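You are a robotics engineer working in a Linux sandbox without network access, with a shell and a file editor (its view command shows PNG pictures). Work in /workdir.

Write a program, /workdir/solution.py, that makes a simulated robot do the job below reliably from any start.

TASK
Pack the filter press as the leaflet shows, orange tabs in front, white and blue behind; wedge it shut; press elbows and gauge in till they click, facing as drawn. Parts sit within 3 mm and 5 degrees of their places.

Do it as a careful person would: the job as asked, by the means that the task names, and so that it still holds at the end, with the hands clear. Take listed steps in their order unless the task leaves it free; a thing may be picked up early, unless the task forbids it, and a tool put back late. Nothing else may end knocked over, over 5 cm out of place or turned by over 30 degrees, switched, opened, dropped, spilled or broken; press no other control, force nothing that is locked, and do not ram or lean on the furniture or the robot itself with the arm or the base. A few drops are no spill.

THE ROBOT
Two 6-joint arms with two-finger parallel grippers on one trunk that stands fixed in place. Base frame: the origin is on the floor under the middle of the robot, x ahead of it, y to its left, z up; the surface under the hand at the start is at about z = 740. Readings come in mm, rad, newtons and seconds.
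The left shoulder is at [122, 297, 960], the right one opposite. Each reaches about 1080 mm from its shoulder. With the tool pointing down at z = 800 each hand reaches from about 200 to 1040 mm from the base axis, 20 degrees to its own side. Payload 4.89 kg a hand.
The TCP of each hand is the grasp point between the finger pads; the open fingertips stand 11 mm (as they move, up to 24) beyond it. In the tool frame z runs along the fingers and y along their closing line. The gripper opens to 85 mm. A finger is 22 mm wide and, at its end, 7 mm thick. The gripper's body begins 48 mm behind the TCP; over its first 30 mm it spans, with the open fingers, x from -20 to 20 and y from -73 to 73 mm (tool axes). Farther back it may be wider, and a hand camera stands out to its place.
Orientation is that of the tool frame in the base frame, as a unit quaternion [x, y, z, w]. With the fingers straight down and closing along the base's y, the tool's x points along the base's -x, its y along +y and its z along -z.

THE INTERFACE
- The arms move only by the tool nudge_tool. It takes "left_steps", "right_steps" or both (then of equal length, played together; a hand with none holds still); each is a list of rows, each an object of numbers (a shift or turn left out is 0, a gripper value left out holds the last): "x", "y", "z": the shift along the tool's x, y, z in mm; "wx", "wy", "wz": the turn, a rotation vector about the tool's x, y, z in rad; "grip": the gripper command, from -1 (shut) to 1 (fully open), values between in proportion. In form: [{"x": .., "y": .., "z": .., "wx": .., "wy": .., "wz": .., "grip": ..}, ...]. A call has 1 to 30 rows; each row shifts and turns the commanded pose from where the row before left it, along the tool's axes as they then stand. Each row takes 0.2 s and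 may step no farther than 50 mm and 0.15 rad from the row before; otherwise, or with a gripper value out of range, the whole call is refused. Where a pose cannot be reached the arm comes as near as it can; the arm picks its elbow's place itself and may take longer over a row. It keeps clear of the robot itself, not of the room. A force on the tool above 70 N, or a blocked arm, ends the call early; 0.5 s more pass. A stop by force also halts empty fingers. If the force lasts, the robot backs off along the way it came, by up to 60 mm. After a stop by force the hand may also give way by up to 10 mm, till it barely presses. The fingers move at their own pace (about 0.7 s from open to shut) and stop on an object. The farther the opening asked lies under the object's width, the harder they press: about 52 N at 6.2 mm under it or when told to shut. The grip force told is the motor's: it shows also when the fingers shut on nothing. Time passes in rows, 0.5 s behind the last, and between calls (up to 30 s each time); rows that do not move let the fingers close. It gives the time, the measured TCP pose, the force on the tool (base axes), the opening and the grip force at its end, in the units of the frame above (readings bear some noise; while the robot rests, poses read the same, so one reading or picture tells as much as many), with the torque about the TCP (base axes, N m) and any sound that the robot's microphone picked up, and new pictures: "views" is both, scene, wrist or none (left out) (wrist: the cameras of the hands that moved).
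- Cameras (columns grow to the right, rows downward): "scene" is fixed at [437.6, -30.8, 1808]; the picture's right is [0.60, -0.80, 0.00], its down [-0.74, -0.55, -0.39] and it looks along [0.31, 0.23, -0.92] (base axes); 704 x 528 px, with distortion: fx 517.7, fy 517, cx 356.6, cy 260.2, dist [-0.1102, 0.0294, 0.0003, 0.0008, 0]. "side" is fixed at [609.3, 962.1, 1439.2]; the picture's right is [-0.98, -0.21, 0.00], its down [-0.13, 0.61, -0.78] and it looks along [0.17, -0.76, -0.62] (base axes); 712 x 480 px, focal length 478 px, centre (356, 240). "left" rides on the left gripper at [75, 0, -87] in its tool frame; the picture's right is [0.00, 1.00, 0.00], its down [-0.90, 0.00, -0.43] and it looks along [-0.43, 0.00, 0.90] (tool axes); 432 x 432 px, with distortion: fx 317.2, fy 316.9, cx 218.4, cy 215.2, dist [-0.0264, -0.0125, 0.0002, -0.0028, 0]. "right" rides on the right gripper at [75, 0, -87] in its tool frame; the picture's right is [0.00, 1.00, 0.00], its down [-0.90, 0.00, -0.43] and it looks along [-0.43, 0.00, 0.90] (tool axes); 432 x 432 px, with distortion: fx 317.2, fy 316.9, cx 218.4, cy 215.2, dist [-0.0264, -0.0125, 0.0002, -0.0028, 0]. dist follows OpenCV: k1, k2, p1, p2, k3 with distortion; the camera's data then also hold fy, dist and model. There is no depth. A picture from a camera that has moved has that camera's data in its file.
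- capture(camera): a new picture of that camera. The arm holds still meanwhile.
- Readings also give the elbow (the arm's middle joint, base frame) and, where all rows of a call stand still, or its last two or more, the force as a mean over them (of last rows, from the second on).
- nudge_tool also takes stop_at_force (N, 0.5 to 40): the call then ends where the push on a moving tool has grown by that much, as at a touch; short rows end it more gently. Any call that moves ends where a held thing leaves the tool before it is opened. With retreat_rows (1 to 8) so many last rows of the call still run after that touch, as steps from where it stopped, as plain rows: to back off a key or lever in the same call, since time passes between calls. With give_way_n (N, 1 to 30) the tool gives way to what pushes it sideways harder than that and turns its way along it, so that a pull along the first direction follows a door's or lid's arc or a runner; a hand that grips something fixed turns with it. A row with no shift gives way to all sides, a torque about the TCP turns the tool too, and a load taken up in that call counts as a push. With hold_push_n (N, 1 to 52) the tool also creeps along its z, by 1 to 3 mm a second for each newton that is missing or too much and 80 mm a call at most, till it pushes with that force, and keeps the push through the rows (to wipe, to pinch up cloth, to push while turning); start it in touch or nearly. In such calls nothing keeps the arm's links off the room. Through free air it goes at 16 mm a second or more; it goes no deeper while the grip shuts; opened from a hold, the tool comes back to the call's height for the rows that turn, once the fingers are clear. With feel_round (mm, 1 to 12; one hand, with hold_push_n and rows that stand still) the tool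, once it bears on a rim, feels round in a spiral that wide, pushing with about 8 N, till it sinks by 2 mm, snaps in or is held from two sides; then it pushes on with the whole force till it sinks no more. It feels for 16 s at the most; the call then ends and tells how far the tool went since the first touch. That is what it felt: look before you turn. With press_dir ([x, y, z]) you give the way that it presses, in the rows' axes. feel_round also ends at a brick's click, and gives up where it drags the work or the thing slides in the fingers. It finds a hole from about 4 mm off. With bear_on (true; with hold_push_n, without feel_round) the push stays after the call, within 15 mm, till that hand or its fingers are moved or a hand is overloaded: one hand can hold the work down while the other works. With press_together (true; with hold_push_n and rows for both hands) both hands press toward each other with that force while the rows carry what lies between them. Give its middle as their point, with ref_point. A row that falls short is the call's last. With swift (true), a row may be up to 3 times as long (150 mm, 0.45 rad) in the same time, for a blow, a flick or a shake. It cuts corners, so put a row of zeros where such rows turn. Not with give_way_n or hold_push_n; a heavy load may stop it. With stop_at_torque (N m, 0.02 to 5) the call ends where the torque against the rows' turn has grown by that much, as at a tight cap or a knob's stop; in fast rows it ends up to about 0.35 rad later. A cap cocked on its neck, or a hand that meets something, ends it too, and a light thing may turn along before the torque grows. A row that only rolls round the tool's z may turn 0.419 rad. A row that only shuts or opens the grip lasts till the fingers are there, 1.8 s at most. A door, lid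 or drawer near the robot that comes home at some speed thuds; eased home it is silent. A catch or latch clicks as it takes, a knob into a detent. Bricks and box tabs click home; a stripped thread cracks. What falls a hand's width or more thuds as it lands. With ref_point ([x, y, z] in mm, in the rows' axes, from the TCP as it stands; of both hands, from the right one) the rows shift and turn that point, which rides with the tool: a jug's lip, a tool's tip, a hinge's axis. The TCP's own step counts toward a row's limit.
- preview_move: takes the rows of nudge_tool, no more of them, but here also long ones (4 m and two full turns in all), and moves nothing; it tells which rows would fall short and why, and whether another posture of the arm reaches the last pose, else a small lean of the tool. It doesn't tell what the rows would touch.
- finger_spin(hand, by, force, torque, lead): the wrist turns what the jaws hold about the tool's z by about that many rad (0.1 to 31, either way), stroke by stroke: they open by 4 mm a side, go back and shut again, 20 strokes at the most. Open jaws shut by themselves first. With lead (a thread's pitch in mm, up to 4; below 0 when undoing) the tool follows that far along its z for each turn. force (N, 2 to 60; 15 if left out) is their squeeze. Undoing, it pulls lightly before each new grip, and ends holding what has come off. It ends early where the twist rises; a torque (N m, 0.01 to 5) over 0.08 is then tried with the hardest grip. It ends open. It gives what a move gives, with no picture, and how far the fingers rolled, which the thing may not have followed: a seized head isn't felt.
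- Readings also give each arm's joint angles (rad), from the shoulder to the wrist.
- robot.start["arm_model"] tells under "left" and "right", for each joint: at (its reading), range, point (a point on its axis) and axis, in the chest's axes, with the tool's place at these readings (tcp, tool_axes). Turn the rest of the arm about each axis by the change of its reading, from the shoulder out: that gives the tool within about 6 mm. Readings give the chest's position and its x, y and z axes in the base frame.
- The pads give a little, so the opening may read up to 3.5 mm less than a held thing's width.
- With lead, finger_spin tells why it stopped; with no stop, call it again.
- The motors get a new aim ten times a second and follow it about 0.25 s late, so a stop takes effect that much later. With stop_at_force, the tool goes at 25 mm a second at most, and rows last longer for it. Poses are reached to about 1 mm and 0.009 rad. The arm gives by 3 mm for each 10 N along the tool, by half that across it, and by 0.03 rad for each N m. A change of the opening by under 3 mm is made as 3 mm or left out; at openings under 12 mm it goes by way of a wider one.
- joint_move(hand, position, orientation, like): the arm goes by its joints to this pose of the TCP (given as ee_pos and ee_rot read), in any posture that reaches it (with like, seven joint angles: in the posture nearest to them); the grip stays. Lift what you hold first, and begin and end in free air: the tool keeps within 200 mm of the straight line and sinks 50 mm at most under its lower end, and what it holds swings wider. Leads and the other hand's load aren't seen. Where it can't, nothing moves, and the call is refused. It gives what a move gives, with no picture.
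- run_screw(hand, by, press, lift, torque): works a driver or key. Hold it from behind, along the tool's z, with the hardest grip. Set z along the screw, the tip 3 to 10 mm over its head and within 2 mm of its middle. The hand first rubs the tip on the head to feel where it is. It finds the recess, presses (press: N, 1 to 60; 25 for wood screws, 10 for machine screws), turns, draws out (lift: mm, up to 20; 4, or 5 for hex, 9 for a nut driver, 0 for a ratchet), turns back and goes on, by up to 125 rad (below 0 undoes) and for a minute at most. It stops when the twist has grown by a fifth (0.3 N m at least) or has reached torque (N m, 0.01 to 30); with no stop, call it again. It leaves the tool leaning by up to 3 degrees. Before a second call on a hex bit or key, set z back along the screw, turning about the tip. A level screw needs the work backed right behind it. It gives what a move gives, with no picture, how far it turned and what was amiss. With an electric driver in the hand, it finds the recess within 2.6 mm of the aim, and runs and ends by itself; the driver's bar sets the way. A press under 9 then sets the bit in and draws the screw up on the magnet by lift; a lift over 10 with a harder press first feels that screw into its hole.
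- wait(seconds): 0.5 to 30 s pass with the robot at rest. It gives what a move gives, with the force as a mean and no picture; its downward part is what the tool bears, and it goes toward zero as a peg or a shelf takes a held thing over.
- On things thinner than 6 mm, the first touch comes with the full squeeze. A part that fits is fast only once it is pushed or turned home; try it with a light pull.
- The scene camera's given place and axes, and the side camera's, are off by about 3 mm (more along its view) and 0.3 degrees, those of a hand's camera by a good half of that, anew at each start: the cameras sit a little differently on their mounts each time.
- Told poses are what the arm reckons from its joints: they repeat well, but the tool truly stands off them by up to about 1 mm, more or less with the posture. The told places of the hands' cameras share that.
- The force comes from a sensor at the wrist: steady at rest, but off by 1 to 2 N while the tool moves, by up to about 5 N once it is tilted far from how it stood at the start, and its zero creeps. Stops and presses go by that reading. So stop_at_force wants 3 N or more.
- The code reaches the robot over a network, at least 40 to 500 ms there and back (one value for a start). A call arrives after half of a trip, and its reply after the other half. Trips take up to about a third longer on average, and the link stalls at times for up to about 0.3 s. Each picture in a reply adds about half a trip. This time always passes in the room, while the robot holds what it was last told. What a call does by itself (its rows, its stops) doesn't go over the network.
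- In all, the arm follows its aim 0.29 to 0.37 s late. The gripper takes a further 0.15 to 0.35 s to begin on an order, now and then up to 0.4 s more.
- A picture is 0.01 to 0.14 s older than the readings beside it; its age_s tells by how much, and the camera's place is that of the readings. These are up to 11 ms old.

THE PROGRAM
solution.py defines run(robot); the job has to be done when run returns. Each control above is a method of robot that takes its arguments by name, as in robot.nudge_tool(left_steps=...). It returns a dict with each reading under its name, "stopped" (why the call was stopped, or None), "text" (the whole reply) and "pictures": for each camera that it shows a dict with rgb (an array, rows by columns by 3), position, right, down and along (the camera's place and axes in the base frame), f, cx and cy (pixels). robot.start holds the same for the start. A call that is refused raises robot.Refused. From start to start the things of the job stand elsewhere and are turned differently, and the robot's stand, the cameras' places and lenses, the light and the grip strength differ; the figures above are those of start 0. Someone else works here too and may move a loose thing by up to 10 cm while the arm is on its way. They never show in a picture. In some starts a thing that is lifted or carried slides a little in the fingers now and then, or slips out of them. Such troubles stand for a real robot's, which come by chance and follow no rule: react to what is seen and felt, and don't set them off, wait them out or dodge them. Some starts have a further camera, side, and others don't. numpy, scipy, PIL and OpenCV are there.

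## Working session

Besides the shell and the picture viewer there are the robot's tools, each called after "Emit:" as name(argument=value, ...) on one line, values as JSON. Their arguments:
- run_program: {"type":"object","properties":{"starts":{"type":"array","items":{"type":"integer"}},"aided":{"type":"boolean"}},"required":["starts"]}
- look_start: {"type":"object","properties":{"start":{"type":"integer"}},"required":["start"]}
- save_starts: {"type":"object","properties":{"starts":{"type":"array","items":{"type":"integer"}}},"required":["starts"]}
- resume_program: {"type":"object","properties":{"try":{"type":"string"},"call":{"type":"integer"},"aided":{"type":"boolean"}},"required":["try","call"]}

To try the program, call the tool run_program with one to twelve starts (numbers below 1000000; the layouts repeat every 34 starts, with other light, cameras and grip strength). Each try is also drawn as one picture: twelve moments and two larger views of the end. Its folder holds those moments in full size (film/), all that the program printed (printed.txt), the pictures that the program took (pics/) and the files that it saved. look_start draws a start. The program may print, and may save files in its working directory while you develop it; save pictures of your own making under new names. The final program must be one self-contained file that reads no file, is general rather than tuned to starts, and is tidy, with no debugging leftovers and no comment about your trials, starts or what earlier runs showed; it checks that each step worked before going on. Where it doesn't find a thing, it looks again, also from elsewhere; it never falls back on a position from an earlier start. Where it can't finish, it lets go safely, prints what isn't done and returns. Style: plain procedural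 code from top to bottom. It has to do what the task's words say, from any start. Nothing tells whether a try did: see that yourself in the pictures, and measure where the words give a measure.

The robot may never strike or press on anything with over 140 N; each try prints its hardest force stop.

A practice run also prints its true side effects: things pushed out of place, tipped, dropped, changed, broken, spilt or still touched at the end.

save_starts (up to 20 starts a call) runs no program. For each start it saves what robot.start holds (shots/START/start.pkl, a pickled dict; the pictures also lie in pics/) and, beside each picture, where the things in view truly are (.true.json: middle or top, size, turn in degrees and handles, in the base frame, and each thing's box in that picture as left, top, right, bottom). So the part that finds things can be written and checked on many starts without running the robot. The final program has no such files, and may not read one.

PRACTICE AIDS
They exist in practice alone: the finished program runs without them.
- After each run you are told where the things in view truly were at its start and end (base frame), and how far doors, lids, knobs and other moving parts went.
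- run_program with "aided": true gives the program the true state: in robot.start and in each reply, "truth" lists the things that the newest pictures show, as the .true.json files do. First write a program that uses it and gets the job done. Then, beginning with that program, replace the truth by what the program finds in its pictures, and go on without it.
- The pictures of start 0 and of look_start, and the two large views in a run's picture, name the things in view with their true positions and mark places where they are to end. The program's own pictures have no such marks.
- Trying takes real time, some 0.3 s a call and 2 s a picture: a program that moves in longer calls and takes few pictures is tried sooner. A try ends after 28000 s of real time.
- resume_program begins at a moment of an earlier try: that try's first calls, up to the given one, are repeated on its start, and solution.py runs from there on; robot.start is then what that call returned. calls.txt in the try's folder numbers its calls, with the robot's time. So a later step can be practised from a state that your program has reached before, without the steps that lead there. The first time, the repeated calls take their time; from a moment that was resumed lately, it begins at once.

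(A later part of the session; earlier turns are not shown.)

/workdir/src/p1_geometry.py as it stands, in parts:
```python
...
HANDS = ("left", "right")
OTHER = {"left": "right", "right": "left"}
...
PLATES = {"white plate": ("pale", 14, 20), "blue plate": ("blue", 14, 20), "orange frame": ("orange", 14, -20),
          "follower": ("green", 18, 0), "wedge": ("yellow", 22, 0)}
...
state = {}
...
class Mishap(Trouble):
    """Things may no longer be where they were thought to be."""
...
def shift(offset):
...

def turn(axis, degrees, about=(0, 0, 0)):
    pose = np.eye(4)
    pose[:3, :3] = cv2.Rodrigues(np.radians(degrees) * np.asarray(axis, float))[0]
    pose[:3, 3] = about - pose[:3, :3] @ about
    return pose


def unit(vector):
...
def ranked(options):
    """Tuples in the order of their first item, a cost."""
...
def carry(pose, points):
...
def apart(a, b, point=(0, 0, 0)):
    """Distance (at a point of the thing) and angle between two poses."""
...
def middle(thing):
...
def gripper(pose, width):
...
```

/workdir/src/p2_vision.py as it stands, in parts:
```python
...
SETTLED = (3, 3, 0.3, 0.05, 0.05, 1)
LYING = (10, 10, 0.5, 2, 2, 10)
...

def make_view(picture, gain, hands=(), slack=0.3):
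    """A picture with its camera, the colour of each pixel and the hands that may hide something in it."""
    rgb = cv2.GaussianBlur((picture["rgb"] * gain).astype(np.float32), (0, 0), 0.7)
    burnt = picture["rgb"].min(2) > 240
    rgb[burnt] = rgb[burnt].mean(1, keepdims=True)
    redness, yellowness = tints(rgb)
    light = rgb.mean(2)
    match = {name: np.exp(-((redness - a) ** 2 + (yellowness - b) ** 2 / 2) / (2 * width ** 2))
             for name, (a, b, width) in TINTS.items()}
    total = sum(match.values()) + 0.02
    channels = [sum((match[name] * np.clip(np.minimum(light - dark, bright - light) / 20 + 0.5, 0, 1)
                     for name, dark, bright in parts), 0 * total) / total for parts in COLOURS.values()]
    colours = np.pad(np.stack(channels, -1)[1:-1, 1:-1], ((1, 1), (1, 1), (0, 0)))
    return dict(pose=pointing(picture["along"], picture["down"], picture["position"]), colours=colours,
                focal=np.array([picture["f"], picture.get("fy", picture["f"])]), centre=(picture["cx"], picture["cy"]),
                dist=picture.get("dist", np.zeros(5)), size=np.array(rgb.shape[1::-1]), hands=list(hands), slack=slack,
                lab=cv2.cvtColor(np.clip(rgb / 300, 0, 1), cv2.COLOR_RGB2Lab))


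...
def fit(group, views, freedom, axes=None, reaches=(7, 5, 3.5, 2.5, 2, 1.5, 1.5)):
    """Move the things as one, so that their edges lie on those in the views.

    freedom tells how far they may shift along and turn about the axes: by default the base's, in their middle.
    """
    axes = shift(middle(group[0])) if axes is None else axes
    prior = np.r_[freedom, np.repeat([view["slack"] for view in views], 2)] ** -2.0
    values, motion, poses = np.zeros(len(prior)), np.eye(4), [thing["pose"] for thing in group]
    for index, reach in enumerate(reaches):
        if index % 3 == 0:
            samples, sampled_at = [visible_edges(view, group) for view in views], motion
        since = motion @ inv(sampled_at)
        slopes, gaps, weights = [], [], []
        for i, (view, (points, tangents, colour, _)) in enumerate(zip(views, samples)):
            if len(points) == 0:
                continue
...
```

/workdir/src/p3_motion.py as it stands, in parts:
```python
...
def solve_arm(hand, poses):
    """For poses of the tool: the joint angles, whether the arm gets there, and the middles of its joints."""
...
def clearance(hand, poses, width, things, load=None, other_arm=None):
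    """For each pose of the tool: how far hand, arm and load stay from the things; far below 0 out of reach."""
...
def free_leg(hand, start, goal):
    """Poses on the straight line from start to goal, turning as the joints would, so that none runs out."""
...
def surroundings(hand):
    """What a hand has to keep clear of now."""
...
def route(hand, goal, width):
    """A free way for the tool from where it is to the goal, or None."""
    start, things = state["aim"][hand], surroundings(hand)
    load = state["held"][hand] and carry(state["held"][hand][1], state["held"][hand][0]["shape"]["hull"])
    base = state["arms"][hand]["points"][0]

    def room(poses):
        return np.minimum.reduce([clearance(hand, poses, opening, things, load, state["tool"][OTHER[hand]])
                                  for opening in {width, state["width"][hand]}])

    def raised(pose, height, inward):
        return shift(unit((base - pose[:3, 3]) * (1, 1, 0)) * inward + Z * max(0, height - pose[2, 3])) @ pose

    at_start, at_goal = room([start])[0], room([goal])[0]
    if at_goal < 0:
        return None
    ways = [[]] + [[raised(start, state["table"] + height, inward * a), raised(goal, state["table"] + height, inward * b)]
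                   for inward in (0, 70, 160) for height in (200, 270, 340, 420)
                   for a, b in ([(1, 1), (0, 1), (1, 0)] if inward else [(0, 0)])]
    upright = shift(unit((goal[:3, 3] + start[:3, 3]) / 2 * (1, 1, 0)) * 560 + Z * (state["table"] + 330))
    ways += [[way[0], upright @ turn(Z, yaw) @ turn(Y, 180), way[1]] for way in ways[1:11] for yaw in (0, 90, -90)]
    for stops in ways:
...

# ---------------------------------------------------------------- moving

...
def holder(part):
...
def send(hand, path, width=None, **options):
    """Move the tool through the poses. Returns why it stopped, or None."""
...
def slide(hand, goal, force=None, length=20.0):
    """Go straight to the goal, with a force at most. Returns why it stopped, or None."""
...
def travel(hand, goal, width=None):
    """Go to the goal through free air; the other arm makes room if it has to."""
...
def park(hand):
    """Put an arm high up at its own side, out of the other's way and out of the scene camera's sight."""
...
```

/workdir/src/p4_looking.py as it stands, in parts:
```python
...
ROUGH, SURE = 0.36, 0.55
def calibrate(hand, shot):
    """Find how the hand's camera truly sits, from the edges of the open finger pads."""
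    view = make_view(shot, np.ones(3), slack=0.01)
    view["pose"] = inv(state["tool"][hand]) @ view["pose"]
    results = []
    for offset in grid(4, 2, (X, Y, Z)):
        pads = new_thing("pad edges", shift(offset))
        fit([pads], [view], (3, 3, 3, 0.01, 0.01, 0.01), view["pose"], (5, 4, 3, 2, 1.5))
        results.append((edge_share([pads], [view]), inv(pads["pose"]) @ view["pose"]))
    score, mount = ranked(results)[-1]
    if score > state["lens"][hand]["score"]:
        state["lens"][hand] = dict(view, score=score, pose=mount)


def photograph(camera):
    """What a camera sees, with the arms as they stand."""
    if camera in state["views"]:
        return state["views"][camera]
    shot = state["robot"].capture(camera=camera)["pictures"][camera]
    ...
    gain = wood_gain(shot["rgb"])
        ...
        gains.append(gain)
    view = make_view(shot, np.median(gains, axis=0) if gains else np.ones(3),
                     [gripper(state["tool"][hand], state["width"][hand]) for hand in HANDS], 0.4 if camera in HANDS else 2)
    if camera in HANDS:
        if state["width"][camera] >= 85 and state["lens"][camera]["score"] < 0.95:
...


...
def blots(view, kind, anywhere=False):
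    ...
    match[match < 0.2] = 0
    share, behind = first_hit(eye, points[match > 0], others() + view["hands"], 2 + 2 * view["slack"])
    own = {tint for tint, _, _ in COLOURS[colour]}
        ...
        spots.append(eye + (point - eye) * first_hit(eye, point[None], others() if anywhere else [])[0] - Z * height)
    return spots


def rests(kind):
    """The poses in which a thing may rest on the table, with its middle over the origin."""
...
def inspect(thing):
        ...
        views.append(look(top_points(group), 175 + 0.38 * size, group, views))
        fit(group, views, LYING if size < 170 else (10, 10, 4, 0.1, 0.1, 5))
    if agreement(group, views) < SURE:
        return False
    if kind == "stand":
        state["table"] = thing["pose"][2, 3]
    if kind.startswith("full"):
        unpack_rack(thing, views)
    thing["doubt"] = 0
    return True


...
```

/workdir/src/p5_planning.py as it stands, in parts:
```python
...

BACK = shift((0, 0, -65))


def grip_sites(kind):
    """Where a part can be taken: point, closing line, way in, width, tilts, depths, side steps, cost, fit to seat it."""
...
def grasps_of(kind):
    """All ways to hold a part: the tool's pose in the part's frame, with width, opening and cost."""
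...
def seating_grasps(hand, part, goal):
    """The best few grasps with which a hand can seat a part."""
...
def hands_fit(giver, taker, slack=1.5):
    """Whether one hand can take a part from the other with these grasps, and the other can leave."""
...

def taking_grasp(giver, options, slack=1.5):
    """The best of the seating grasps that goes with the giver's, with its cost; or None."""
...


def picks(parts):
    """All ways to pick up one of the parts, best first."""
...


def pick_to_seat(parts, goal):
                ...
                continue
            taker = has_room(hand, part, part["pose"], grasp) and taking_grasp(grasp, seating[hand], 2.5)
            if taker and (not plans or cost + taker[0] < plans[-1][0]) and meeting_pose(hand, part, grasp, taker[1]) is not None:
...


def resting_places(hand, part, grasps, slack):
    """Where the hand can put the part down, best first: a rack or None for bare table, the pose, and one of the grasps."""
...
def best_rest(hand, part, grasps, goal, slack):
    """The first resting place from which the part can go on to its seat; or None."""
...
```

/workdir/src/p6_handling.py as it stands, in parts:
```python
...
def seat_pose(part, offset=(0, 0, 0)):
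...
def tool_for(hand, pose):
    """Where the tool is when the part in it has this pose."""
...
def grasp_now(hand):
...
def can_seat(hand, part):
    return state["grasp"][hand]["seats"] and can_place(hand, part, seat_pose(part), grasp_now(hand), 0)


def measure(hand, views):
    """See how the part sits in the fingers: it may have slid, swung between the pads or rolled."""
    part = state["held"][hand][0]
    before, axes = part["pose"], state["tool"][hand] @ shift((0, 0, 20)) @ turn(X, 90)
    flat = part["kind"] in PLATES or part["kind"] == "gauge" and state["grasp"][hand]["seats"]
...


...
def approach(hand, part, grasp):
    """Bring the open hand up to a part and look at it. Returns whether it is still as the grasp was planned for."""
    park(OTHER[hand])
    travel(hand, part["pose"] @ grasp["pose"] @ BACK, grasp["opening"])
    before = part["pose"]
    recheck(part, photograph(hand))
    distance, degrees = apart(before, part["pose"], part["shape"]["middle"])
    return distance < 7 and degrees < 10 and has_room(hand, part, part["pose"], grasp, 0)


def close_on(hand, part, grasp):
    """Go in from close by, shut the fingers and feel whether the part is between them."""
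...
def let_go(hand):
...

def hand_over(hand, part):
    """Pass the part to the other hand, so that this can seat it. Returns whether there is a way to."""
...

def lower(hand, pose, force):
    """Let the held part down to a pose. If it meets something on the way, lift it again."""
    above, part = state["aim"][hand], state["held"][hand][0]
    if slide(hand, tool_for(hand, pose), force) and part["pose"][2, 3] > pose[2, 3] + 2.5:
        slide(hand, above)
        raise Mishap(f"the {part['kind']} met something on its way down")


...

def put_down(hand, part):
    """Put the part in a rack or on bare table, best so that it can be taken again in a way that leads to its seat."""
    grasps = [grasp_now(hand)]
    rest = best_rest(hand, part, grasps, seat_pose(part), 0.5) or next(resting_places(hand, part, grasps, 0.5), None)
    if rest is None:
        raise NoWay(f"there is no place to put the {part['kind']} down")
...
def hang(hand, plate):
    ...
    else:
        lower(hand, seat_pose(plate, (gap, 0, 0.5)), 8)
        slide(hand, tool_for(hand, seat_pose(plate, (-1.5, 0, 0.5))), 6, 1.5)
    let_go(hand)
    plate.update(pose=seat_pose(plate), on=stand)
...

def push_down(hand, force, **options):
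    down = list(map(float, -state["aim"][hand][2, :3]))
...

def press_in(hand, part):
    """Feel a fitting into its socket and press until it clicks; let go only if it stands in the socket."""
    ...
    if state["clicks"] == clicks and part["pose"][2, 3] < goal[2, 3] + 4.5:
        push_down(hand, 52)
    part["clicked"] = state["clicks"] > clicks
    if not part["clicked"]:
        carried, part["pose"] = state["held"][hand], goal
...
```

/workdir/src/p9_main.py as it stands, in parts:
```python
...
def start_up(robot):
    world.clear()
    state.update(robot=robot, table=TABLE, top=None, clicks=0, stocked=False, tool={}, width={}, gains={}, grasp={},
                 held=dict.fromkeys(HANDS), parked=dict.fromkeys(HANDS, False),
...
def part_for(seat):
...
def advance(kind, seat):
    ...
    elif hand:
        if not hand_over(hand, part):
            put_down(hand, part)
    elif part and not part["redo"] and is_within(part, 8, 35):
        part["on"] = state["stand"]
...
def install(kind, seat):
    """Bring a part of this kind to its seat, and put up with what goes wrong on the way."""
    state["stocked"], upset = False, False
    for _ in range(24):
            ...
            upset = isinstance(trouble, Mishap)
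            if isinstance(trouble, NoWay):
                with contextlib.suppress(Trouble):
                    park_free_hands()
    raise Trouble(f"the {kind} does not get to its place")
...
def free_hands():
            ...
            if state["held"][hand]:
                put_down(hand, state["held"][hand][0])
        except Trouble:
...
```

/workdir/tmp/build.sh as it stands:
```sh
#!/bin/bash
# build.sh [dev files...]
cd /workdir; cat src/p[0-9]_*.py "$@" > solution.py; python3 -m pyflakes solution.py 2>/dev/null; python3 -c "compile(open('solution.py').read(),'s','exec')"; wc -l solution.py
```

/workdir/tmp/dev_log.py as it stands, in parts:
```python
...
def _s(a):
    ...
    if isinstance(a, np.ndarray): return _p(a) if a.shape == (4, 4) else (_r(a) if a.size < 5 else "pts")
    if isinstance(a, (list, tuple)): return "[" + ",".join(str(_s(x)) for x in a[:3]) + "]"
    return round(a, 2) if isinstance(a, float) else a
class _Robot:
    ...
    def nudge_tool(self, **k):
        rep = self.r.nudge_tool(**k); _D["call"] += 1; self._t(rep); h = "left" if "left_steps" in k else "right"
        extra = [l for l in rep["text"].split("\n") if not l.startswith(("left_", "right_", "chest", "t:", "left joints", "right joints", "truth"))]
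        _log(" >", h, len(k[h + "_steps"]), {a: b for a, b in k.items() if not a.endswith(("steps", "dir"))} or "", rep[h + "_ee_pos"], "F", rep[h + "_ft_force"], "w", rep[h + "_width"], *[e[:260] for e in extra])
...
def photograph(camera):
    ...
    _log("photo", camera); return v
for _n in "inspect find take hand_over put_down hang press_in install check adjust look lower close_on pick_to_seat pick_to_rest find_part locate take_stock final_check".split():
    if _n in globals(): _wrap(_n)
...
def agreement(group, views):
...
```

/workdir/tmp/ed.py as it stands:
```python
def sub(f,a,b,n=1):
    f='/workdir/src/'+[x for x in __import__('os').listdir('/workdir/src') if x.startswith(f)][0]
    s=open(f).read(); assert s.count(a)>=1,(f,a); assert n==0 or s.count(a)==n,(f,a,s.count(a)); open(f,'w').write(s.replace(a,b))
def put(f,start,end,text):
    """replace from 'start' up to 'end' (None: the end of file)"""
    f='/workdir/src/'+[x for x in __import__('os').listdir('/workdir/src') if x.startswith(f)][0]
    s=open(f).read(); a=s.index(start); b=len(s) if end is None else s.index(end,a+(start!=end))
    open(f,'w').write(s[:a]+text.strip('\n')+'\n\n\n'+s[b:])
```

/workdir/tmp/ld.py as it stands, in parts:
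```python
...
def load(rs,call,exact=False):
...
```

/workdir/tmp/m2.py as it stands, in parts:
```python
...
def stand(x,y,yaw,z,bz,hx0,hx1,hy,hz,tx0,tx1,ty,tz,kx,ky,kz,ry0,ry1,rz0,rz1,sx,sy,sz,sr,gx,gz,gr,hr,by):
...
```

```bash
cd /workdir && sed -n '250,256p' runs/013_start27/calls.txt | cut -c1-420; for s in 15 27 30 32 3; do echo == $s; grep -A3 "hold_push_n': 52}" runs/013_start$s/log.txt | sed -E 's/stops so far.*at 70 N//' | cut -c1-4,18-210; done
```

```text
250 637.4 s nudge_tool
251 639.1 s nudge_tool
252 642.2 s nudge_tool
253 644.7 s nudge_tool
254 645.7 s nudge_tool
255 645.7 s capture
256 650.3 s nudge_tool
== 15
[302]    > left 12 {'hold_push_n': 52} [861.5, 120.8, 835.1] F [-8.8, 0.7, 52.0] w 16.8 heard: snap
[303]    > left 1  [861.6, 120.9, 835.1] F [0.1, 0.6, 1.4] w 30.4
[304]    > left 14 {'stop_at_force': 15} [861.2, 122.4, 824.3] F [-0.6, 0.2, 2.0] w 30.4 stopped in row 3 (left hand): the force on the tool changed by as much as was asked; the commanded pose now 
[304]  check blue elbow
--
[336]    > left 12 {'hold_push_n': 52} [841.0, 77.8, 895.5] F [-8.7, 2.1, 49.6] w 16.0 heard: snap
[337]    > left 1  [841.0, 77.8, 895.5] F [0.2, 0.2, 1.7] w 29.6
[338]    > left 13 {'stop_at_force': 15} [841.1, 78.5, 933.2] F [-0.3, -0.1, 0.3] w 29.6
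[338]  check gauge
== 27
[252]    > left 12 {'hold_push_n': 52} [925.9, 85.1, 835.0] F [-6.8, 0.7, 51.2] w 16.7 heard: snap
[253]    > left 1  [925.8, 85.0, 835.0] F [-0.4, -0.2, -0.5] w 30.5
[254]    > left 14 {'stop_at_force': 15} [925.4, 85.1, 825.5] F [-1.9, 1.1, 2.0] w 30.5  (the readings are from after the stop); the commanded pose is now the measured one
[254]  check red elbow
--
[286]    > right 12 {'hold_push_n': 52} [920.7, 32.8, 836.3] F [-3.8, -3.0, 49.4] w 17.3 heard: snap 
[287]    > right 1  [920.7, 33.0, 836.3] F [1.2, 0.6, -0.1] w 30.5 
[288]    > right 13 {'stop_at_force': 15} [921.1, 31.9, 832.1] F [1.5, 0.6, -1.4] w 30.5  stopped in row 2 (right hand): the force on the tool changed by as much as was asked; the commanded pose no
[288]  check blue elbow
== 30
[252]    > left 12 {'hold_push_n': 52} [809.9, 213.3, 835.8] F [-11.6, 1.5, 52.0] w 16.8 heard: snap
[253]    > left 1  [810.0, 213.3, 835.8] F [-0.5, 0.4, -0.6] w 30.4
[254]    > left 13 {'stop_at_force': 15} [808.6, 214.3, 872.7] F [-0.4, 0.0, -1.2] w 30.4
[254]  check red elbow
--
[370]    > left 12 {'hold_push_n': 52} [833.5, 172.5, 897.5] F [-9.7, 2.3, 48.5] w 16.0 heard: snap
[371]    > left 1  [833.6, 172.5, 897.5] F [-0.3, -0.3, -0.5] w 29.5
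[372]    > left 13 {'stop_at_force': 15} [833.4, 172.4, 935.2] F [-0.3, 0.6, -1.0] w 29.5
[372]  check gauge
== 32
[253]    > right 12 {'hold_push_n': 52} [767.5, 165.7, 834.0] F [-13.5, -3.4, 52.0] w 16.8 heard: snap
[254]    > right 1  [767.3, 165.8, 834.0] F [0.7, 1.0, 1.6] w 30.4
[255]    > right 14 {'stop_at_force': 15} [768.4, 164.5, 825.4] F [-0.4, -0.9, 3.1] w 20.4 stopped in row 3 (right hand): the force on the tool changed by as much as was asked; the commanded pose n
[255]  check red elbow
--
[321]    > left 12 {'hold_push_n': 52} [789.2, 126.7, 895.6] F [-7.1, 0.8, 48.3] w 15.9 heard: snap
[322]    > left 1  [789.2, 126.7, 895.6] F [0.5, -0.1, 0.0] w 29.6
[323]    > left 14 {'stop_at_force': 15} [788.8, 128.0, 933.6] F [1.3, -0.2, -1.1] w 29.6
[323]  check gauge
== 3
[305]    > right 12 {'hold_push_n': 52} [515.3, 119.5, 834.7] F [-7.4, -8.9, 53.3] w 16.8 heard: snap
[306]    > right 1  [515.4, 119.4, 834.7] F [0.2, -0.7, 0.6] w 30.4
[307]    > right 13 {'stop_at_force': 15} [515.4, 119.1, 823.7] F [-0.2, -0.3, 1.0] w 30.4 stopped in row 3 (right hand): the force on the tool changed by as much as was asked; the commanded pose n
[307]  check blue elbow
--
[339]    > right 12 {'hold_push_n': 52} [488.7, 77.0, 895.8] F [-8.9, -3.9, 49.1] w 16.0 heard: snap
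[340]    > right 1  [488.7, 76.9, 895.8] F [-0.1, -0.1, 0.6] w 29.5
[341]    > right 13 {'stop_at_force': 15} [488.5, 74.7, 938.0] F [-0.2, -0.1, -0.2] w 29.5
[341]  check gauge
```

```bash
cd /workdir && tmp/lg.sh 13:30 305 330 200; echo; tmp/lg.sh 13:3 98 104 200;  tmp/lg.sh 13:3 112 122 200
```

```text
305 #206 track stand [v303] 0.79 moved [-0.0, -0.0, 0.1] [0.0, -0.0, 0.1]
305 aligned v305 [-0.7, 0.2, -0.2]
305 #207 track blue elbow [v303,v1305] 0.85 moved [0.0, 0.0, 0.1] [0.1, 0.0, -0.7]
305 = True
305 misfit blue elbow [0.0, 0.0, 0.1] [0.1, 0.0, -0.7] True
305 install gauge [-97,0,106]
305 pick_to_seat [gauge] [833.8, 172.6, 846.5] yaw -93.2 z [0.0, 0.0, 1.0]
305 = [right,gauge,grasp(w17 o30 c0.0)]
305 take right gauge grasp(w17 o30 c0.0)
306 > left 20  [279.0, 680.8, 1106.5] F [0.1, -0.1, -0.6] w 85.3
307 > right 24  [663.2, 68.1, 831.9] F [0.5, 0.4, -0.1] w 30.0
308 #208 track gauge [v308] 0.83 moved [0.5, -0.0, -0.3] [0.5, 0.2, 0.1]
308 close_on right gauge grasp(w17 o30 c0.0)
309 > right 2  [664.3, 68.4, 816.9] F [-0.5, -0.2, -0.5] w 30.0
310 > right 11 {saf: 7} [665.1, 67.8, 767.9] F [0.2, 0.3, -0.7] w 30.0
311 > right 1  [665.1, 67.8, 767.9] F [0.3, 0.2, -0.6] w 0.0
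312 > right 1  [665.1, 67.8, 767.9] F [0.2, 0.3, -0.7] w 30.0
313 > right 5  [664.5, 68.5, 830.7] F [-0.3, -0.4, -0.1] w 30.0
313 !! the right hand missed the gauge
313 !! the right hand missed the gauge
313 pick_to_seat [gauge] [833.8, 172.6, 846.5] yaw -93.2 z [0.0, 0.0, 1.0]
313 = [right,gauge,grasp(w17 o30 c0.2)]
313 take right gauge grasp(w17 o30 c0.2)
314 > right 3  [661.3, 68.4, 830.5] F [0.7, -0.2, -0.5] w 30.0
315 #209 track gauge [v315] 0.04 moved [0.4, 0.0, -3.5] [-0.0, 0.2, -0.0]
315 !! the gauge is not where it was
315 find_part gauge
315 locate gauge [685.8, 70.3, 748.7] 110
316 > right 6  [680.3, 68.9, 981.3] F [0.4, 0.1, -0.4] w 85.3
318 > right 23  [281.2, -682.8, 1108.8] F [0.2, 0.5, -0.6] w 85.3
319 > left 25  [753.0, 42.0, 975.5] F [0.2, -1.1, -1.3] w 85.3
320 #210 rummage gauge [v317,v320] 0.85 
321 > left 12  [644.8, 174.0, 875.8] F [-0.9, 0.9, -0.7] w 85.3
323 > left 21  [278.3, 680.5, 1110.2] F [-0.3, -0.2, -1.1] w 85.3
324 > right 24  [662.0, 102.6, 866.8] F [1.0, 0.7, -1.1] w 85.3
326 > left 18  [632.1, 174.1, 869.2] F [-0.8, 1.5, -1.1] w 85.3
327 #211 track gauge [v322,v325,v327] 0.81 moved [-0.6, 0.4, -0.3] [0.8, -0.0, -2.2]
327 = True
327 take_stock
328 > left 30  [737.2, 122.0, 1012.0] F [-0.7, 0.7, -0.9] w 85.3
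329 > left 3  [769.3, 108.1, 1009.9] F [-0.5, 0.8, -0.9] w 85.3
330 #212 track orange frame [v330] 0.91 moved [-0.2, -0.2, -0.1] [-0.0, -0.3, -0.0]
330 #213 track orange frame [v330] 0.94 moved [-0.3, 0.2, -0.0] [-0.0, -0.7, 0.3]
330 #214 track orange frame [v330] 0.83 moved [0.3, 0.2, -0.0] [-0.1, 0.1, 0.2]
330 #215 track orange frame [v330] 0.87 moved [-0.2, -0.0, -0.0] [-0.0, 0.2, 0.2]
330 #216 track orange frame [v330] 0.92 moved [0.1, -0.1, -0.0] [-0.0, -0.4, -0.0]
330 #217 track follower [v330] 0.82 moved [0.9, 0.2, -0.0] [-0.0, -1.1, -0.6]
330 #218 track wedge [v330] 0.96 moved [0.2, -0.3, -0.1] [-0.0, 0.2, -0.2]
330 #219 track blue plate [v330] 0.86 moved [-0.4, 0.1, 0.0] [0.0, 0.8, 0.3]
330 #220 track white plate [v330] 0.91 moved [0.7, -0.1, 0.0] [-0.0, -0.9, -0.2]
330 #221 track white plate [v330] 0.9 moved [0.6, -0.2, -0.0] [-0.0, -1.4, -0.1]
330 #222 track blue plate [v330] 0.82 moved [0.7, 0.1, 0.0] [-0.0, -0.5, -0.2]
330 #223 track blue plate [v330] 0.87 moved [0.1, 0.1, 0.0] [-0.0, -0.5, 0.4]
330 #224 track white plate [v330] 0.89 moved [0.0, 0.1, -0.0] [-0.1, -0.2, -0.1]

98 > right 1  [676.1, -358.9, 861.8] F [-0.2, 0.1, 0.4] w 18.1
99 > right 22 {saf: 15} [675.8, -358.1, 971.9] F [0.4, 0.0, -1.2] w 18.1
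99 hang right white plate
100 > right 27  [507.6, -2.0, 970.2] F [0.2, -0.4, -0.5] w 18.1
101 #107 track stand [v101] 0.52 moved [-1.2, 1.3, -0.0] [-0.0, 0.0, -0.1]
101 #109 track white plate [v101] 0.89 moved [0.3, 0.3, -0.0] [0.3, -0.2, 0.0]
102 > right 2  [509.6, -1.9, 971.4] F [-0.3, -0.4, -0.6] w 18.1
102 lower right [489.0, -1.9, 739.5] yaw -90.4 z [0.0, 0.0, 1.0] 8
103 > right 22 {saf: 8} [509.3, -2.4, 868.0] F [0.2, 0.3, 1.4] w 18.1 STOP22 force
104 > right 7  [509.1, -1.8, 971.4] F [-0.1, -0.5, -1.0] w 18.1
104 !! the white plate met something on its way down
104 !! the white plate met something on its way down
104 take_stock
112 hang right white plate
113 > left 16  [279.2, 681.2, 1107.1] F [0.5, -0.3, -0.3] w 85.3
114 > right 3  [509.0, -3.1, 971.0] F [-0.2, 0.0, -0.5] w 18.1
115 #114 track stand [v115] 0.46 moved [-0.8, -0.5, 0.0] [-0.0, -0.0, -0.1]
115 #116 track white plate [v115] 0.89 moved [-0.4, 0.0, -6.4] [0.1, 0.1, 0.1]
116 > right 2  [509.3, -3.2, 977.7] F [0.3, -0.2, -0.7] w 18.1
116 lower right [489.2, -2.4, 739.6] yaw -90.3 z [0.0, 0.0, 1.0] 8
117 > right 22 {saf: 8} [508.4, -2.8, 868.2] F [-0.5, -0.3, 1.0] w 18.1
118 > right 5 {saf: 6} [508.7, 2.9, 868.3] F [-0.2, -2.9, 1.0] w 18.1
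119 > right 1  [508.3, 2.9, 867.8] F [0.4, -0.8, 0.3] w 30.8
120 > right 13 {saf: 15} [508.4, 3.6, 932.5] F [-0.2, -0.2, -0.3] w 30.8
120 check white plate
121 #117 track stand [v121] 0.75 moved [0.1, -0.3, 0.0] [0.0, 0.0, -0.0]
121 #119 track white plate [v121] 0.93 moved [-0.3, -0.5, -0.0] [0.1, 1.3, 0.1]
121 = True
121 misfit white plate [-0.3, -0.5, -0.0] [0.1, 1.3, 0.1] False
121 install orange frame [-8.0,0,0]
121 pick_to_seat [orange frame,orange frame,orange frame] [488.8, -11.5, 739.1] yaw -90.3 z [0.0, 0.0, 1.0]
121 = [left,orange frame,grasp(w18 o31 c0.0)]
121 take left orange frame grasp(w18 o31 c0.0)
122 > right 21  [276.4, -681.4, 1104.4] F [-0.3, -0.2, 0.1] w 30.8
```

```bash
cd /workdir && cat > /tmp/q.py <<'EOF'
exec(open('/workdir/tmp/ld.py').read())
seat=load('13:13',235);part=part_for(seat);h=holder(part);g=grasp_now(h)
r=best_rest(h,part,[g],seat_pose(part),.5)
goal=tool_for(h,shift(Z*45)@r[1])
load_=carry(state["held"][h][1],part['shape']['hull'])
start=state['aim'][h]
ps=[shift(Z*z)@start for z in range(0,260,20)]
for t in surroundings(h):
    c=clearance(h,ps,17,[t],load_)
    if c.min()<19: print(t['kind'],c)
print(clearance(h,ps,17,[],load_,state['tool'][OTHER[h]]))
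for H in(200,270,340):
    a,b=[shift(Z*(740+H-p[2,3]))@p for p in(start,goal)]
    path=np.array([p for u,v in zip([start,a,b],[a,b,goal]) for p in free_leg(h,u,v)]);j,re,_=solve_arm(h,path)
    print(H,re.all(),abs(np.diff(j,axis=0)).max(),clearance(h,path,17,surroundings(h),load_,state['tool'][OTHER[h]]).round())
EOF
python3 /tmp/q.py
```

```text
loaded 235 (-137, -26, 71)
frame rack [ 8.17  5.06  8.   20.   20.   20.   20.   20.   20.   20.   20.   20.   20.  ]
[20. 20. 20. 20. 20. 20. 20. 20. 20. 20. 20. 20. 20.]
200 True 0.07494326794789652 [ 5.  6. 18. 20. 20. 20. 20. 20. 20. 20. 20. 20. 20. 20. 20. 20. 20. 20. 20. 20. 20. 20. 20. 20. 20. 20. 20. 20. 20. 20. 20. 20. 20. 20. 20. 20. 20. 20. 20. 20. 20. 20.
 20. 20. 20. 20. 20. 20. 20. 20.]
270 True 0.07494326794789652 [ 5.  8. 20. 20. 20. 20. 20. 20. 20. 20. 20. 20. 20. 20. 20. 20. 20. 20. 20. 20. 20. 20. 20. 20. 20. 20. 20. 20. 20. 20. 20. 20. 20. 20. 20. 20. 20. 20. 20. 20. 20. 20.
 20. 20. 20. 20. 20. 20. 20. 20. 20. 20. 20. 20. 20. 20.]
340 True 0.10611629383889287 [ 5.  9. 20. 20. 20. 20. 20. 20. 20. 20. 20. 20. 20. 20. 20. 20. 20. 20. 20. 20. 20. 20. 20. 20. 20. 20. 20. 20. 20. 20. 20. 20. 20. 20. 20. 20. 20. 20. 20. 20. 20. 20.
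 20. 20. 20. 20. 20. 20. 20. 20. 20. 20. 20. 20. 20. 20. 20. 20. 20. 20. 20. 20.]
```

```bash
cd /workdir && sed -n '720,795p' runs/013_start27/log.txt | cut -c1-170 | awk 'NR<14 || NR>66'; tmp/lg.sh 13:18 483 563 150 | grep "misfit\|adjust"
```

```text
[322   804s   33c]  check gauge
[323   804s   33c]   photo left
[324   804s   33c]   photo right
[324   804s   33c]   #195 track stand [v323] 0.8 moved [0.3, 1.0, -0.0] [-0.0, -0.0, 0.2] -> [792.4, 64.4, 739.6] yaw 177.8 z [-0.0, -0.0, 1.0]
[324   804s   33c]   #196 track plate rack [v323] 0.88 moved [1.4, 1.5, -0.0] [0.0, 0.0, -0.2] -> [759.6, -175.3, 740.1] yaw 69.2 z [0.0, 0.0, 1.0]
[324   804s   33c]      aligned v324 [-0.5, -0.3, 0.1]
[324   804s   33c]   #197 track gauge [v323,v1324] 0.78 moved [0.1, 0.0, 0.4] [0.0, -0.1, -0.5] -> [889.1, 60.5, 846.0] yaw 177.3 z [0.0, 0.0, 1.0]
[324   804s   33c]   = True
[324   804s   33c]     misfit gauge [0.1, 0.0, 0.4] [0.0, -0.1, -0.5] True
[324   804s   33c] final_check
[324   804s   33c]  check white plate
[324   804s   34c]   #198 track stand [v323] 0.8 moved [0.0, 0.0, -0.0] [-0.0, -0.0, 0.0] -> [792.3, 64.3, 739.6] yaw 177.8 z [0.0, -0.0, 1.0]
[324   804s   34c]   #199 track plate rack [v323] 0.88 moved [0.7, 0.1, -0.0] [0.0, 0.0, -0.1] -> [759.8, -174.5, 740.1] yaw 69.2 z [0.0, 0.0, 1.0]
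[324   804s   36c]   #223 track plate rack [v323] 0.88 moved [-0.0, -0.0, -0.0] [0.0, -0.0, 0.0] -> [759.8, -174.3, 740.0] yaw 69.1 z [0.0, -0.0, 1.0]
[324   804s   36c]   #224 track white plate [v323] 0.84 moved [-0.1, -0.1, -0.0] [0.0, -0.2, 0.1] -> [759.2, 65.6, 739.4] yaw 177.9 z [-0.01, -0.0, 1.0]
[324   804s   36c]   = True
[324   804s   36c]     misfit white plate [0.0, -0.0, -0.0] [0.0, 0.7, 0.2] False
[324   804s   36c]  check orange frame
[324   804s   36c]   look pts 290.88 [orange frame] []
[325   813s   36c]     > right 25  [279.7, -681.8, 1109.4] F [-0.9, 0.4, -0.3] w 29.7 stops so far: 1, the hardest at 70 N
[326   816s   36c]     > left 13  [688.5, 93.5, 997.9] F [-0.4, 0.9, -0.8] w 85.3 stops so far: 1, the hardest at 70 N
[327   816s   36c]    photo left
[327   816s   36c]   #225 track stand [v327] 0.85 moved [-0.2, 0.4, -0.0] [-0.0, -0.0, 0.0] -> [792.5, 63.9, 739.4] yaw 177.8 z [0.0, -0.0, 1.0]
483 misfit white plate [0.1, -0.2, 0.2] [-0.0, 0.5, 0.2] False
500 misfit orange frame [4.4, 0.6, 0.3] [0.0, 0.5, 0.3] False
500 adjust orange frame
510 misfit orange frame [0.2, -0.1, 0.1] [0.1, -0.2, 0.1] False
524 misfit blue plate [0.2, -1.0, 0.2] [-0.1, 0.1, 0.3] False
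541 misfit follower [3.1, -0.0, 0.2] [-0.0, 0.5, -0.1] False
541 adjust follower
553 misfit follower [2.9, 0.7, -0.0] [0.0, 0.1, 0.2] False
553 adjust follower
563 misfit follower [0.4, -0.3, 0.1] [-0.1, 0.4, 0.3] False
```

```bash
cd /workdir && tmp/lg.sh 13:18 491 500 170; tmp/lg.sh 13:18 532 563 170
```

```text
491 > left 12  [658.8, 92.9, 970.4] F [-0.8, -0.5, 0.1] w 17.9
492 #202 track stand [v492] 0.76 moved [-1.9, 0.2, 0.0] [0.0, -0.0, -0.2]
492 #205 track orange frame [v492] 0.87 moved [-0.2, -0.0, 0.6] [-0.1, 0.5, -0.2]
493 > left 2  [660.9, 93.8, 970.0] F [-0.9, -0.3, -0.2] w 17.9
493 lower left [668.3, 74.4, 737.6] yaw -160.6 z [-0.0, 0.0, 1.0] 8
494 > left 22 {saf: 8} [660.4, 93.4, 861.9] F [-2.8, 1.4, 5.7] w 17.9
495 > left 5 {saf: 6} [661.4, 93.8, 861.6] F [-1.1, 0.5, 2.7] w 17.9 STOP3 force
496 > left 1  [661.3, 93.4, 859.5] F [-0.7, -0.6, 0.6] w 30.7
497 > left 13 {saf: 15} [661.3, 93.6, 924.8] F [-0.3, -0.5, 0.2] w 30.7
497 check orange frame
498 #206 track stand [v498] 0.73 moved [-0.4, 0.0, 0.2] [-0.0, 0.0, -0.1]
498 #209 track orange frame [v498] 0.84 moved [4.4, 0.6, 0.1] [0.1, 0.5, 0.2]
499 > left 23  [539.8, 143.5, 932.1] F [1.7, -0.6, -1.6] w 85.1
500 #210 track stand [v498] 0.72 moved [-0.1, -0.0, 0.1] [-0.0, 0.0, 0.0]
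500 aligned v500 [1.5, 0.2, -0.9]
500 #213 track orange frame [v498,v1500] 0.86 moved [4.4, 0.6, 0.3] [0.0, 0.5, 0.3]
500 = True
500 misfit orange frame [4.4, 0.6, 0.3] [0.0, 0.5, 0.3] False
500 adjust orange frame
532 > left 12  [634.1, 63.7, 969.7] F [-0.8, 0.1, -2.6] w 17.9
533 #234 track stand [v533] 0.78 moved [-0.5, 0.2, 0.1] [0.0, -0.0, -0.3]
533 #237 track follower [v533] 0.86 moved [-0.5, 0.0, 0.1] [-0.1, 0.4, 0.0]
534 > left 2  [634.3, 63.6, 970.1] F [-0.5, 0.2, -2.6] w 17.9
534 lower left [638.8, 64.0, 738.0] yaw -160.6 z [-0.0, 0.0, 1.0] 8
535 > left 22 {saf: 8} [634.4, 63.7, 862.0] F [-1.6, 0.2, 3.9] w 17.9
536 > left 5 {saf: 6} [637.2, 64.7, 861.8] F [0.0, -0.4, 1.3] w 17.9 STOP5 force
537 > left 1  [636.6, 64.5, 861.9] F [-1.2, -0.3, 0.3] w 31.4
538 > left 13 {saf: 15} [637.4, 64.8, 924.5] F [-0.5, -0.2, -0.1] w 31.4
538 check follower
539 #238 track stand [v539] 0.75 moved [-1.6, -0.5, 0.1] [0.0, 0.0, -0.0]
539 #239 track follower [v539] 0.77 moved [3.4, 0.1, 0.2] [0.1, 0.7, -0.0]
540 > left 14  [547.9, 121.2, 968.0] F [0.9, -0.3, -0.8] w 85.1
541 #240 track stand [v539] 0.75 moved [0.1, -0.0, 0.1] [0.0, 0.0, 0.0]
541 aligned v541 [1.6, 1.0, -1.2]
541 #241 track follower [v539,v1541] 0.78 moved [3.1, -0.0, 0.2] [-0.0, 0.5, -0.1]
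541 = True
541 misfit follower [3.1, -0.0, 0.2] [-0.0, 0.5, -0.1] False
541 adjust follower
542 > left 18  [279.0, 681.3, 1102.4] F [-0.6, -0.7, -0.1] w 85.1
543 > right 23  [639.1, 66.6, 926.2] F [0.4, -0.2, 0.7] w 30.7
544 #242 track stand [v544] 0.82 moved [2.0, 0.2, -0.0] [0.0, -0.0, 0.3]
544 #243 track follower [v544] 0.82 moved [-0.2, 0.1, 0.1] [0.1, 0.1, 0.0]
544 close_on right follower grasp(w18 o31 c0.0)
545 > right 2  [639.4, 64.7, 910.6] F [0.7, -0.4, 0.7] w 30.7
546 > right 10 {saf: 7} [639.0, 64.4, 861.1] F [0.4, 0.2, 0.8] w 30.7
547 > right 1  [639.5, 63.9, 861.2] F [0.6, -0.4, 0.7] w 17.9
548 > right 4 {saf: 15} [641.0, 64.6, 861.2] F [-5.4, -2.7, 1.9] w 17.9
549 > right 1  [640.8, 64.5, 861.3] F [-0.2, 0.0, 0.6] w 31.4
550 > right 14 {saf: 15} [642.6, 64.7, 925.5] F [0.5, 0.8, 0.0] w 31.4
550 check follower
551 #244 track stand [v551] 0.75 moved [0.1, 0.5, 0.0] [-0.0, -0.0, -0.1]
551 #245 track follower [v551] 0.8 moved [3.0, 0.9, 0.0] [0.1, 0.1, 0.3]
552 > left 18  [549.3, 120.5, 969.2] F [0.3, -0.7, -0.5] w 85.1
553 #246 track stand [v551] 0.76 moved [0.0, 0.0, 0.0] [-0.0, -0.0, -0.0]
553 aligned v553 [-0.3, 0.1, -1.2]
553 #247 track follower [v551,v1553] 0.78 moved [2.9, 0.7, -0.0] [0.0, 0.1, 0.2]
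553 = True
553 misfit follower [2.9, 0.7, -0.0] [0.0, 0.1, 0.2] False
553 adjust follower
554 > left 18  [278.1, 680.1, 1106.7] F [-0.2, -0.7, 0.6] w 85.1
555 > right 3  [635.9, 62.9, 925.6] F [0.5, 0.1, 0.4] w 31.4
556 #248 track stand [v556] 0.81 moved [0.1, -0.2, 0.0] [0.0, -0.0, 0.0]
556 #249 track follower [v556] 0.76 moved [0.1, 0.0, -0.0] [-0.0, -0.3, -0.0]
556 close_on right follower grasp(w18 o31 c0.3)
557 > right 2  [636.1, 62.8, 911.1] F [0.6, -0.3, 1.1] w 31.4
558 > right 10 {saf: 7} [636.3, 62.9, 860.9] F [0.8, 0.1, 1.3] w 31.4
559 > right 1  [636.3, 62.8, 861.1] F [0.8, -0.2, 1.2] w 17.9
560 > right 4 {saf: 15} [638.5, 65.0, 861.3] F [-0.5, -0.1, 0.5] w 17.9
561 > right 1  [638.5, 64.9, 862.1] F [-0.2, 0.4, -0.1] w 31.4
562 > right 13 {saf: 15} [638.2, 64.8, 927.1] F [0.5, 0.3, 0.1] w 31.4
562 check follower
563 #250 track stand [v563] 0.77 moved [-0.3, -0.2, 0.2] [0.0, 0.0, -0.1]
563 #251 track follower [v563] 0.75 moved [0.4, -0.3, 0.1] [-0.1, 0.4, 0.3]
563 = True
563 misfit follower [0.4, -0.3, 0.1] [-0.1, 0.4, 0.3] False
563 install wedge [98.5,0,0]
563 pick_to_seat [wedge] [623.7, 58.7, 737.8] yaw -160.5 z [-0.0, 0.0, 1.0]
563 = [right,wedge,grasp(w18 o31 c0.3)]
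563 take right wedge grasp(w18 o31 c0.3)
```

```bash
cd /workdir && cp -r src tmp/src_013 && cat > /tmp/e2.py <<'EOF'
exec(open('/workdir/tmp/ed.py').read())
# camera slack as an angle
sub('p2', '''def make_view(picture, gain, hands=(), slack=0.3):
    """A picture with its camera, the colour of each pixel and the hands that may hide something in it."""''',
'''def make_view(picture, gain, hands=(), slack=0.0001):
    """A picture with its camera, the colour of each pixel, the hands that may hide something in it,
    and the angle (rad) by which the camera may be off."""''')
sub('p2', '''    prior = np.r_[freedom, np.repeat([view["slack"] for view in views], 2)] ** -2.0
''', '''    slacks = [view["slack"] * norm(view["pose"][:3, 3] - middle(group[0])) for view in views]
    prior = np.r_[freedom, np.repeat(slacks, 2)] ** -2.0
''')
sub('p4', 'make_view(shot, np.ones(3), slack=0.01)', 'make_view(shot, np.ones(3))')
sub('p4', '''    view = make_view(shot, np.median(gains, axis=0) if gains else np.ones(3),
                     [gripper(state["tool"][hand], state["width"][hand]) for hand in HANDS], 0.4 if camera in HANDS else 2)
''', '''    hands = [gripper(state["tool"][hand], state["width"][hand]) for hand in HANDS]
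    view = make_view(shot, np.median(gains, axis=0) if gains else np.ones(3), hands, 0.003)
''')
sub('p4', '2 + 2 * view["slack"])', '2 + 0.004 * (eye[2] - state["table"]))')
sub('p4', '''        fit(group, views, LYING if size < 170 else (10, 10, 4, 0.1, 0.1, 5))
    if agreement(group, views) < SURE:
        return False
    if kind == "stand":
        state["table"] = thing["pose"][2, 3]
''', '''        fit(group, views, LYING if size < 170 else (10, 10, 4, 0.1, 0.1, 5))
    if agreement(group, views) < SURE:
        return False
    if kind == "stand" and abs(thing["pose"][2, 3] - state["table"]) > 3.5:
        state["table"] = thing["pose"][2, 3]
    if size > 170:
        thing["pose"][2, 3] = state["table"]
        fit(group, views, SETTLED)
''')
# routes: a tight way if there is no roomy one
put('p3', '    at_start, at_goal = room(', '# ---------------------------------------------------------------- moving', '''    at_start, at_goal, tight = room([start])[0], room([goal])[0], None
    if at_goal < 0:
        return None
    ways = [[]] + [[raised(start, state["table"] + height, inward * a), raised(goal, state["table"] + height, inward * b)]
                   for inward in (0, 70, 160) for height in (200, 270, 340, 420)
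                   for a, b in ([(1, 1), (0, 1), (1, 0)] if inward else [(0, 0)])]
    ways[5:5] = [[start @ BACK, *way, goal @ BACK] for way in ways[1:4]]
    upright = shift(unit((goal[:3, 3] + start[:3, 3]) / 2 * (1, 1, 0)) * 560 + Z * (state["table"] + 330))
    ways += [[way[0], upright @ turn(Z, yaw) @ turn(Y, 180), way[1]]
             for way in ways[1:5] + ways[8:14] for yaw in (0, 90, -90)]
    for stops in ways:
        if stops and not solve_arm(hand, stops)[1].all():
            continue
        stops = [start, *stops, goal]
        path = np.array([pose for a, b in zip(stops, stops[1:]) for pose in free_leg(hand, a, b)])
        joints, reached, _ = solve_arm(hand, path)
        reached[:2] |= at_start < -900
        if not reached.all() or abs(np.diff(joints, axis=0)).max(initial=0) > 0.45:
            continue
        left = room(path)
        if (left >= margin(path, 10, 0.1)).all():
            return list(path[(len(path) - 1) % 2::2])
        if tight is None and (left >= margin(path, 2, 0.04)).all():
            tight = list(path)
    return tight
''')
sub('p3', '''    at_start, at_goal, tight''', '''    def margin(path, most, growth):
        ends = (min(at_end, most + 2) - 2 + growth * norm(path[:, :3, 3] - end[:3, 3], axis=1)
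                for at_end, end in ((at_start, start), (at_goal, goal)))
        return np.minimum(np.minimum(*ends), 10)

    at_start, at_goal, tight''')
sub('p3', '''"""A free way for the tool from where it is to the goal, or None."""''', '''"""A free way for the tool from where it is to the goal, if need be one that is tight near its ends; or None."""''')
sub('p5', 'BACK = shift((0, 0, -65))\n\n\n', '')
sub('p1', '''def turn(axis''', '''BACK = shift((0, 0, -65))


def turn(axis''')
# handling
sub('p6', 'grasp_now(hand), 0)\n', 'grasp_now(hand), -1 if part["kind"] in PLATES else -3)\n')
put('p6', 'def hand_over(', 'def lower(', '''def hand_over(hand, part, takers):
    """Pass the part to the other hand, in the first of these grasps that works. Returns whether there is a way to."""
    other = OTHER[hand]
    meetings = ((meeting_pose(hand, part, grasp_now(hand), grasp), grasp) for _, grasp in itertools.islice(takers, 3))
    pose, grasp = next((meeting for meeting in meetings if meeting[0] is not None), (None, None))
    if pose is None:
        return False
    travel(hand, tool_for(hand, pose))
    travel(other, part["pose"] @ grasp["pose"] @ BACK, grasp["opening"])
    measure(hand, [photograph(hand), photograph(other)])
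    if hands_fit(grasp_now(hand), grasp, 0.3) and apart(part["pose"] @ grasp["pose"] @ BACK, state["aim"][other])[0] < 30:
        close_on(other, part, grasp)
        let_go(hand)
        measure(other, [photograph(hand), photograph(other)])
    return True


def regrasp(hand, part):
    """Work toward a grasp that seats the part: through the other hand, or by way of a resting place."""
    giver, goal = grasp_now(hand), seat_pose(part)
    if hand_over(hand, part, taking_grasps(giver, seating_grasps(OTHER[hand], part, goal), (2.5, 1))):
        return
    rest = best_rest(hand, part, [giver], goal, 0.5)
    if rest is None:
        holds = ranked((grasp["cost"], grasp) for grasp in grasps_of(part["kind"]) if not grasp["seats"])
        seating = seating_grasps(hand, part, goal)
        relays = (option for option in taking_grasps(giver, holds) if any(taking_grasps(option[1], seating)))
        if hand_over(hand, part, relays):
            return
        rest = next(resting_places(hand, part, [giver], 0.5), None)
        if rest is None and hand_over(hand, part, taking_grasps(giver, holds, (2.5, 1))):
            return
    put_down(hand, part, rest)
''')
sub('p6', '''> pose[2, 3] + 2.5:
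        slide(hand, above)
        raise Mishap(f"the {part['kind']} met something on its way down")
''', '''> pose[2, 3] + 4.5:
        slide(hand, above)
        raise Mishap(f"the {part['kind']} met something on its way down")
''')
sub('p6', '''def put_down(hand, part):
    """Put the part in a rack or on bare table, best so that it can be taken again in a way that leads to its seat."""
    grasps = [grasp_now(hand)]
    rest = best_rest(hand, part, grasps, seat_pose(part), 0.5) or next(resting_places(hand, part, grasps, 0.5), None)
''', '''def put_down(hand, part, rest):
    """Put the part in a resting place: in a rack or on bare table."""
''')
sub('p6', '''        lower(hand, seat_pose(plate, (gap, 0, 0.5)), 8)
        slide(hand, tool_for(hand, seat_pose(plate, (-1.5, 0, 0.5))), 6, 1.5)
''', '''        lower(hand, seat_pose(plate, (gap, 0, 0.5)), 8)
        slide(hand, shift(stand["pose"][:3, 0] * -(gap + 1.5)) @ state["aim"][hand], 12, 1.5)
''')
put('p6', 'def push_down(', 'def press_in(', '''def push_down(hand, *forces, **options):
    """Bear straight down with these forces, one after the other."""
    for force in forces:
        down = list(map(float, -state["aim"][hand][2, :3]))
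        send(hand, [state["aim"][hand]] * 12, hold_push_n=force, press_dir=down, **options)
''')
sub('p6', '''+ 4.5:
        push_down(hand, 52)
''', '''+ 4.5:
        push_down(hand, 52, 2)
''')
sub('p6', '''        push_down(hand, 52)
        slide(hand, above)''', '''        push_down(hand, 52, 2)
        slide(hand, above)''')
put('p5', 'def taking_grasp(', 'def picks(', '''def taking_grasps(giver, options, slacks=(2.5,)):
    """Those of the grasps, each with its cost, that go with the giver's."""
    return (option for slack in slacks for option in options if hands_fit(giver, option[1], slack))
''')
sub('p5', 'taking_grasp(grasp, seating[hand], 2.5)', 'next(taking_grasps(grasp, seating[hand]), None)')
sub('p5', '''    return spots


def meeting_pose''', '''    return spots[state["detours"] % 8:] + spots[:state["detours"] % 8]


def meeting_pose''')
sub('p9', '''        if not hand_over(hand, part):
            put_down(hand, part)
''', '''        regrasp(hand, part)
''')
sub('p9', 'put_down(hand, state["held"][hand][0])', '''part = state["held"][hand][0]
                put_down(hand, part, next(resting_places(hand, part, [grasp_now(hand)], 0.5), None))''')
sub('p9', '''state["stocked"], upset = False, False''', '''state["stocked"], state["detours"], upset = False, 0, False''')
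sub('p9', '''            if isinstance(trouble, NoWay):
''', '''            if isinstance(trouble, NoWay):
                state["detours"] += 1
''')
sub('p9', 'clicks=0, stocked=False,', 'clicks=0, stocked=False, detours=0,')
sub('p6', '''    park(OTHER[hand])
    travel(hand, part["pose"] @ grasp["pose"] @ BACK, grasp["opening"])
''', '''    park(OTHER[hand])
    try:
        travel(hand, part["pose"] @ grasp["pose"] @ BACK, grasp["opening"])
    except NoWay:
        grasp["cost"] += 2
        raise
''')
EOF
python3 /tmp/e2.py && sed -i 's/"inspect find take hand_over/"inspect find take regrasp hand_over/; s/if isinstance(a, (list, tuple)): return/if hasattr(a, "__next__"): return "gen"\n    if isinstance(a, (list, tuple)): return/; s/if not l.startswith(("left_",/if not l.startswith(("stops so far", "left_",/' tmp/dev_log.py && tmp/build.sh tmp/dev_log.py && cat > /tmp/q.py <<'EOF'
exec(open('/workdir/tmp/ld.py').read())
seat=load('13:13',235);state['detours']=0;part=part_for(seat);h=holder(part);g=grasp_now(h)
r=best_rest(h,part,[g],seat_pose(part),.5);t=time.time()
p=route(h,tool_for(h,shift(Z*45)@r[1]),17);print(len(p),time.time()-t)
for rs,c in(('13:2',276),('13:18',602),('13:13',235)):
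    seat=load(rs,c);state['detours']=0;part=part_for(seat);h=holder(part);g=grasp_now(h);print(can_seat(h,part));t=time.time()
    holds = ranked((grasp["cost"], grasp) for grasp in grasps_of(part["kind"]) if not grasp["seats"])
    seating = seating_grasps(h, part, seat_pose(part))
    relays = (option for option in taking_grasps(g, holds) if any(taking_grasps(option[1], seating)))
    o=next(relays,None);print(len(holds),o and (o[0],o[1]['width'],meeting_pose(h,part,g,o[1]) is not None),time.time()-t)
EOF
python3 /tmp/q.py
```

```text
2054 solution.py
loaded 235 (-137, -26, 71)
26 0.3571739196777344
loaded 276 (-137, 26, 71)
True
3368 (0.0, 17, True) 0.600210428237915
loaded 602 (-137, -26, 71)
True
3368 (0.0, 17, True) 0.4409370422363281
loaded 235 (-137, -26, 71)
False
3368 None 0.6839802265167236
```

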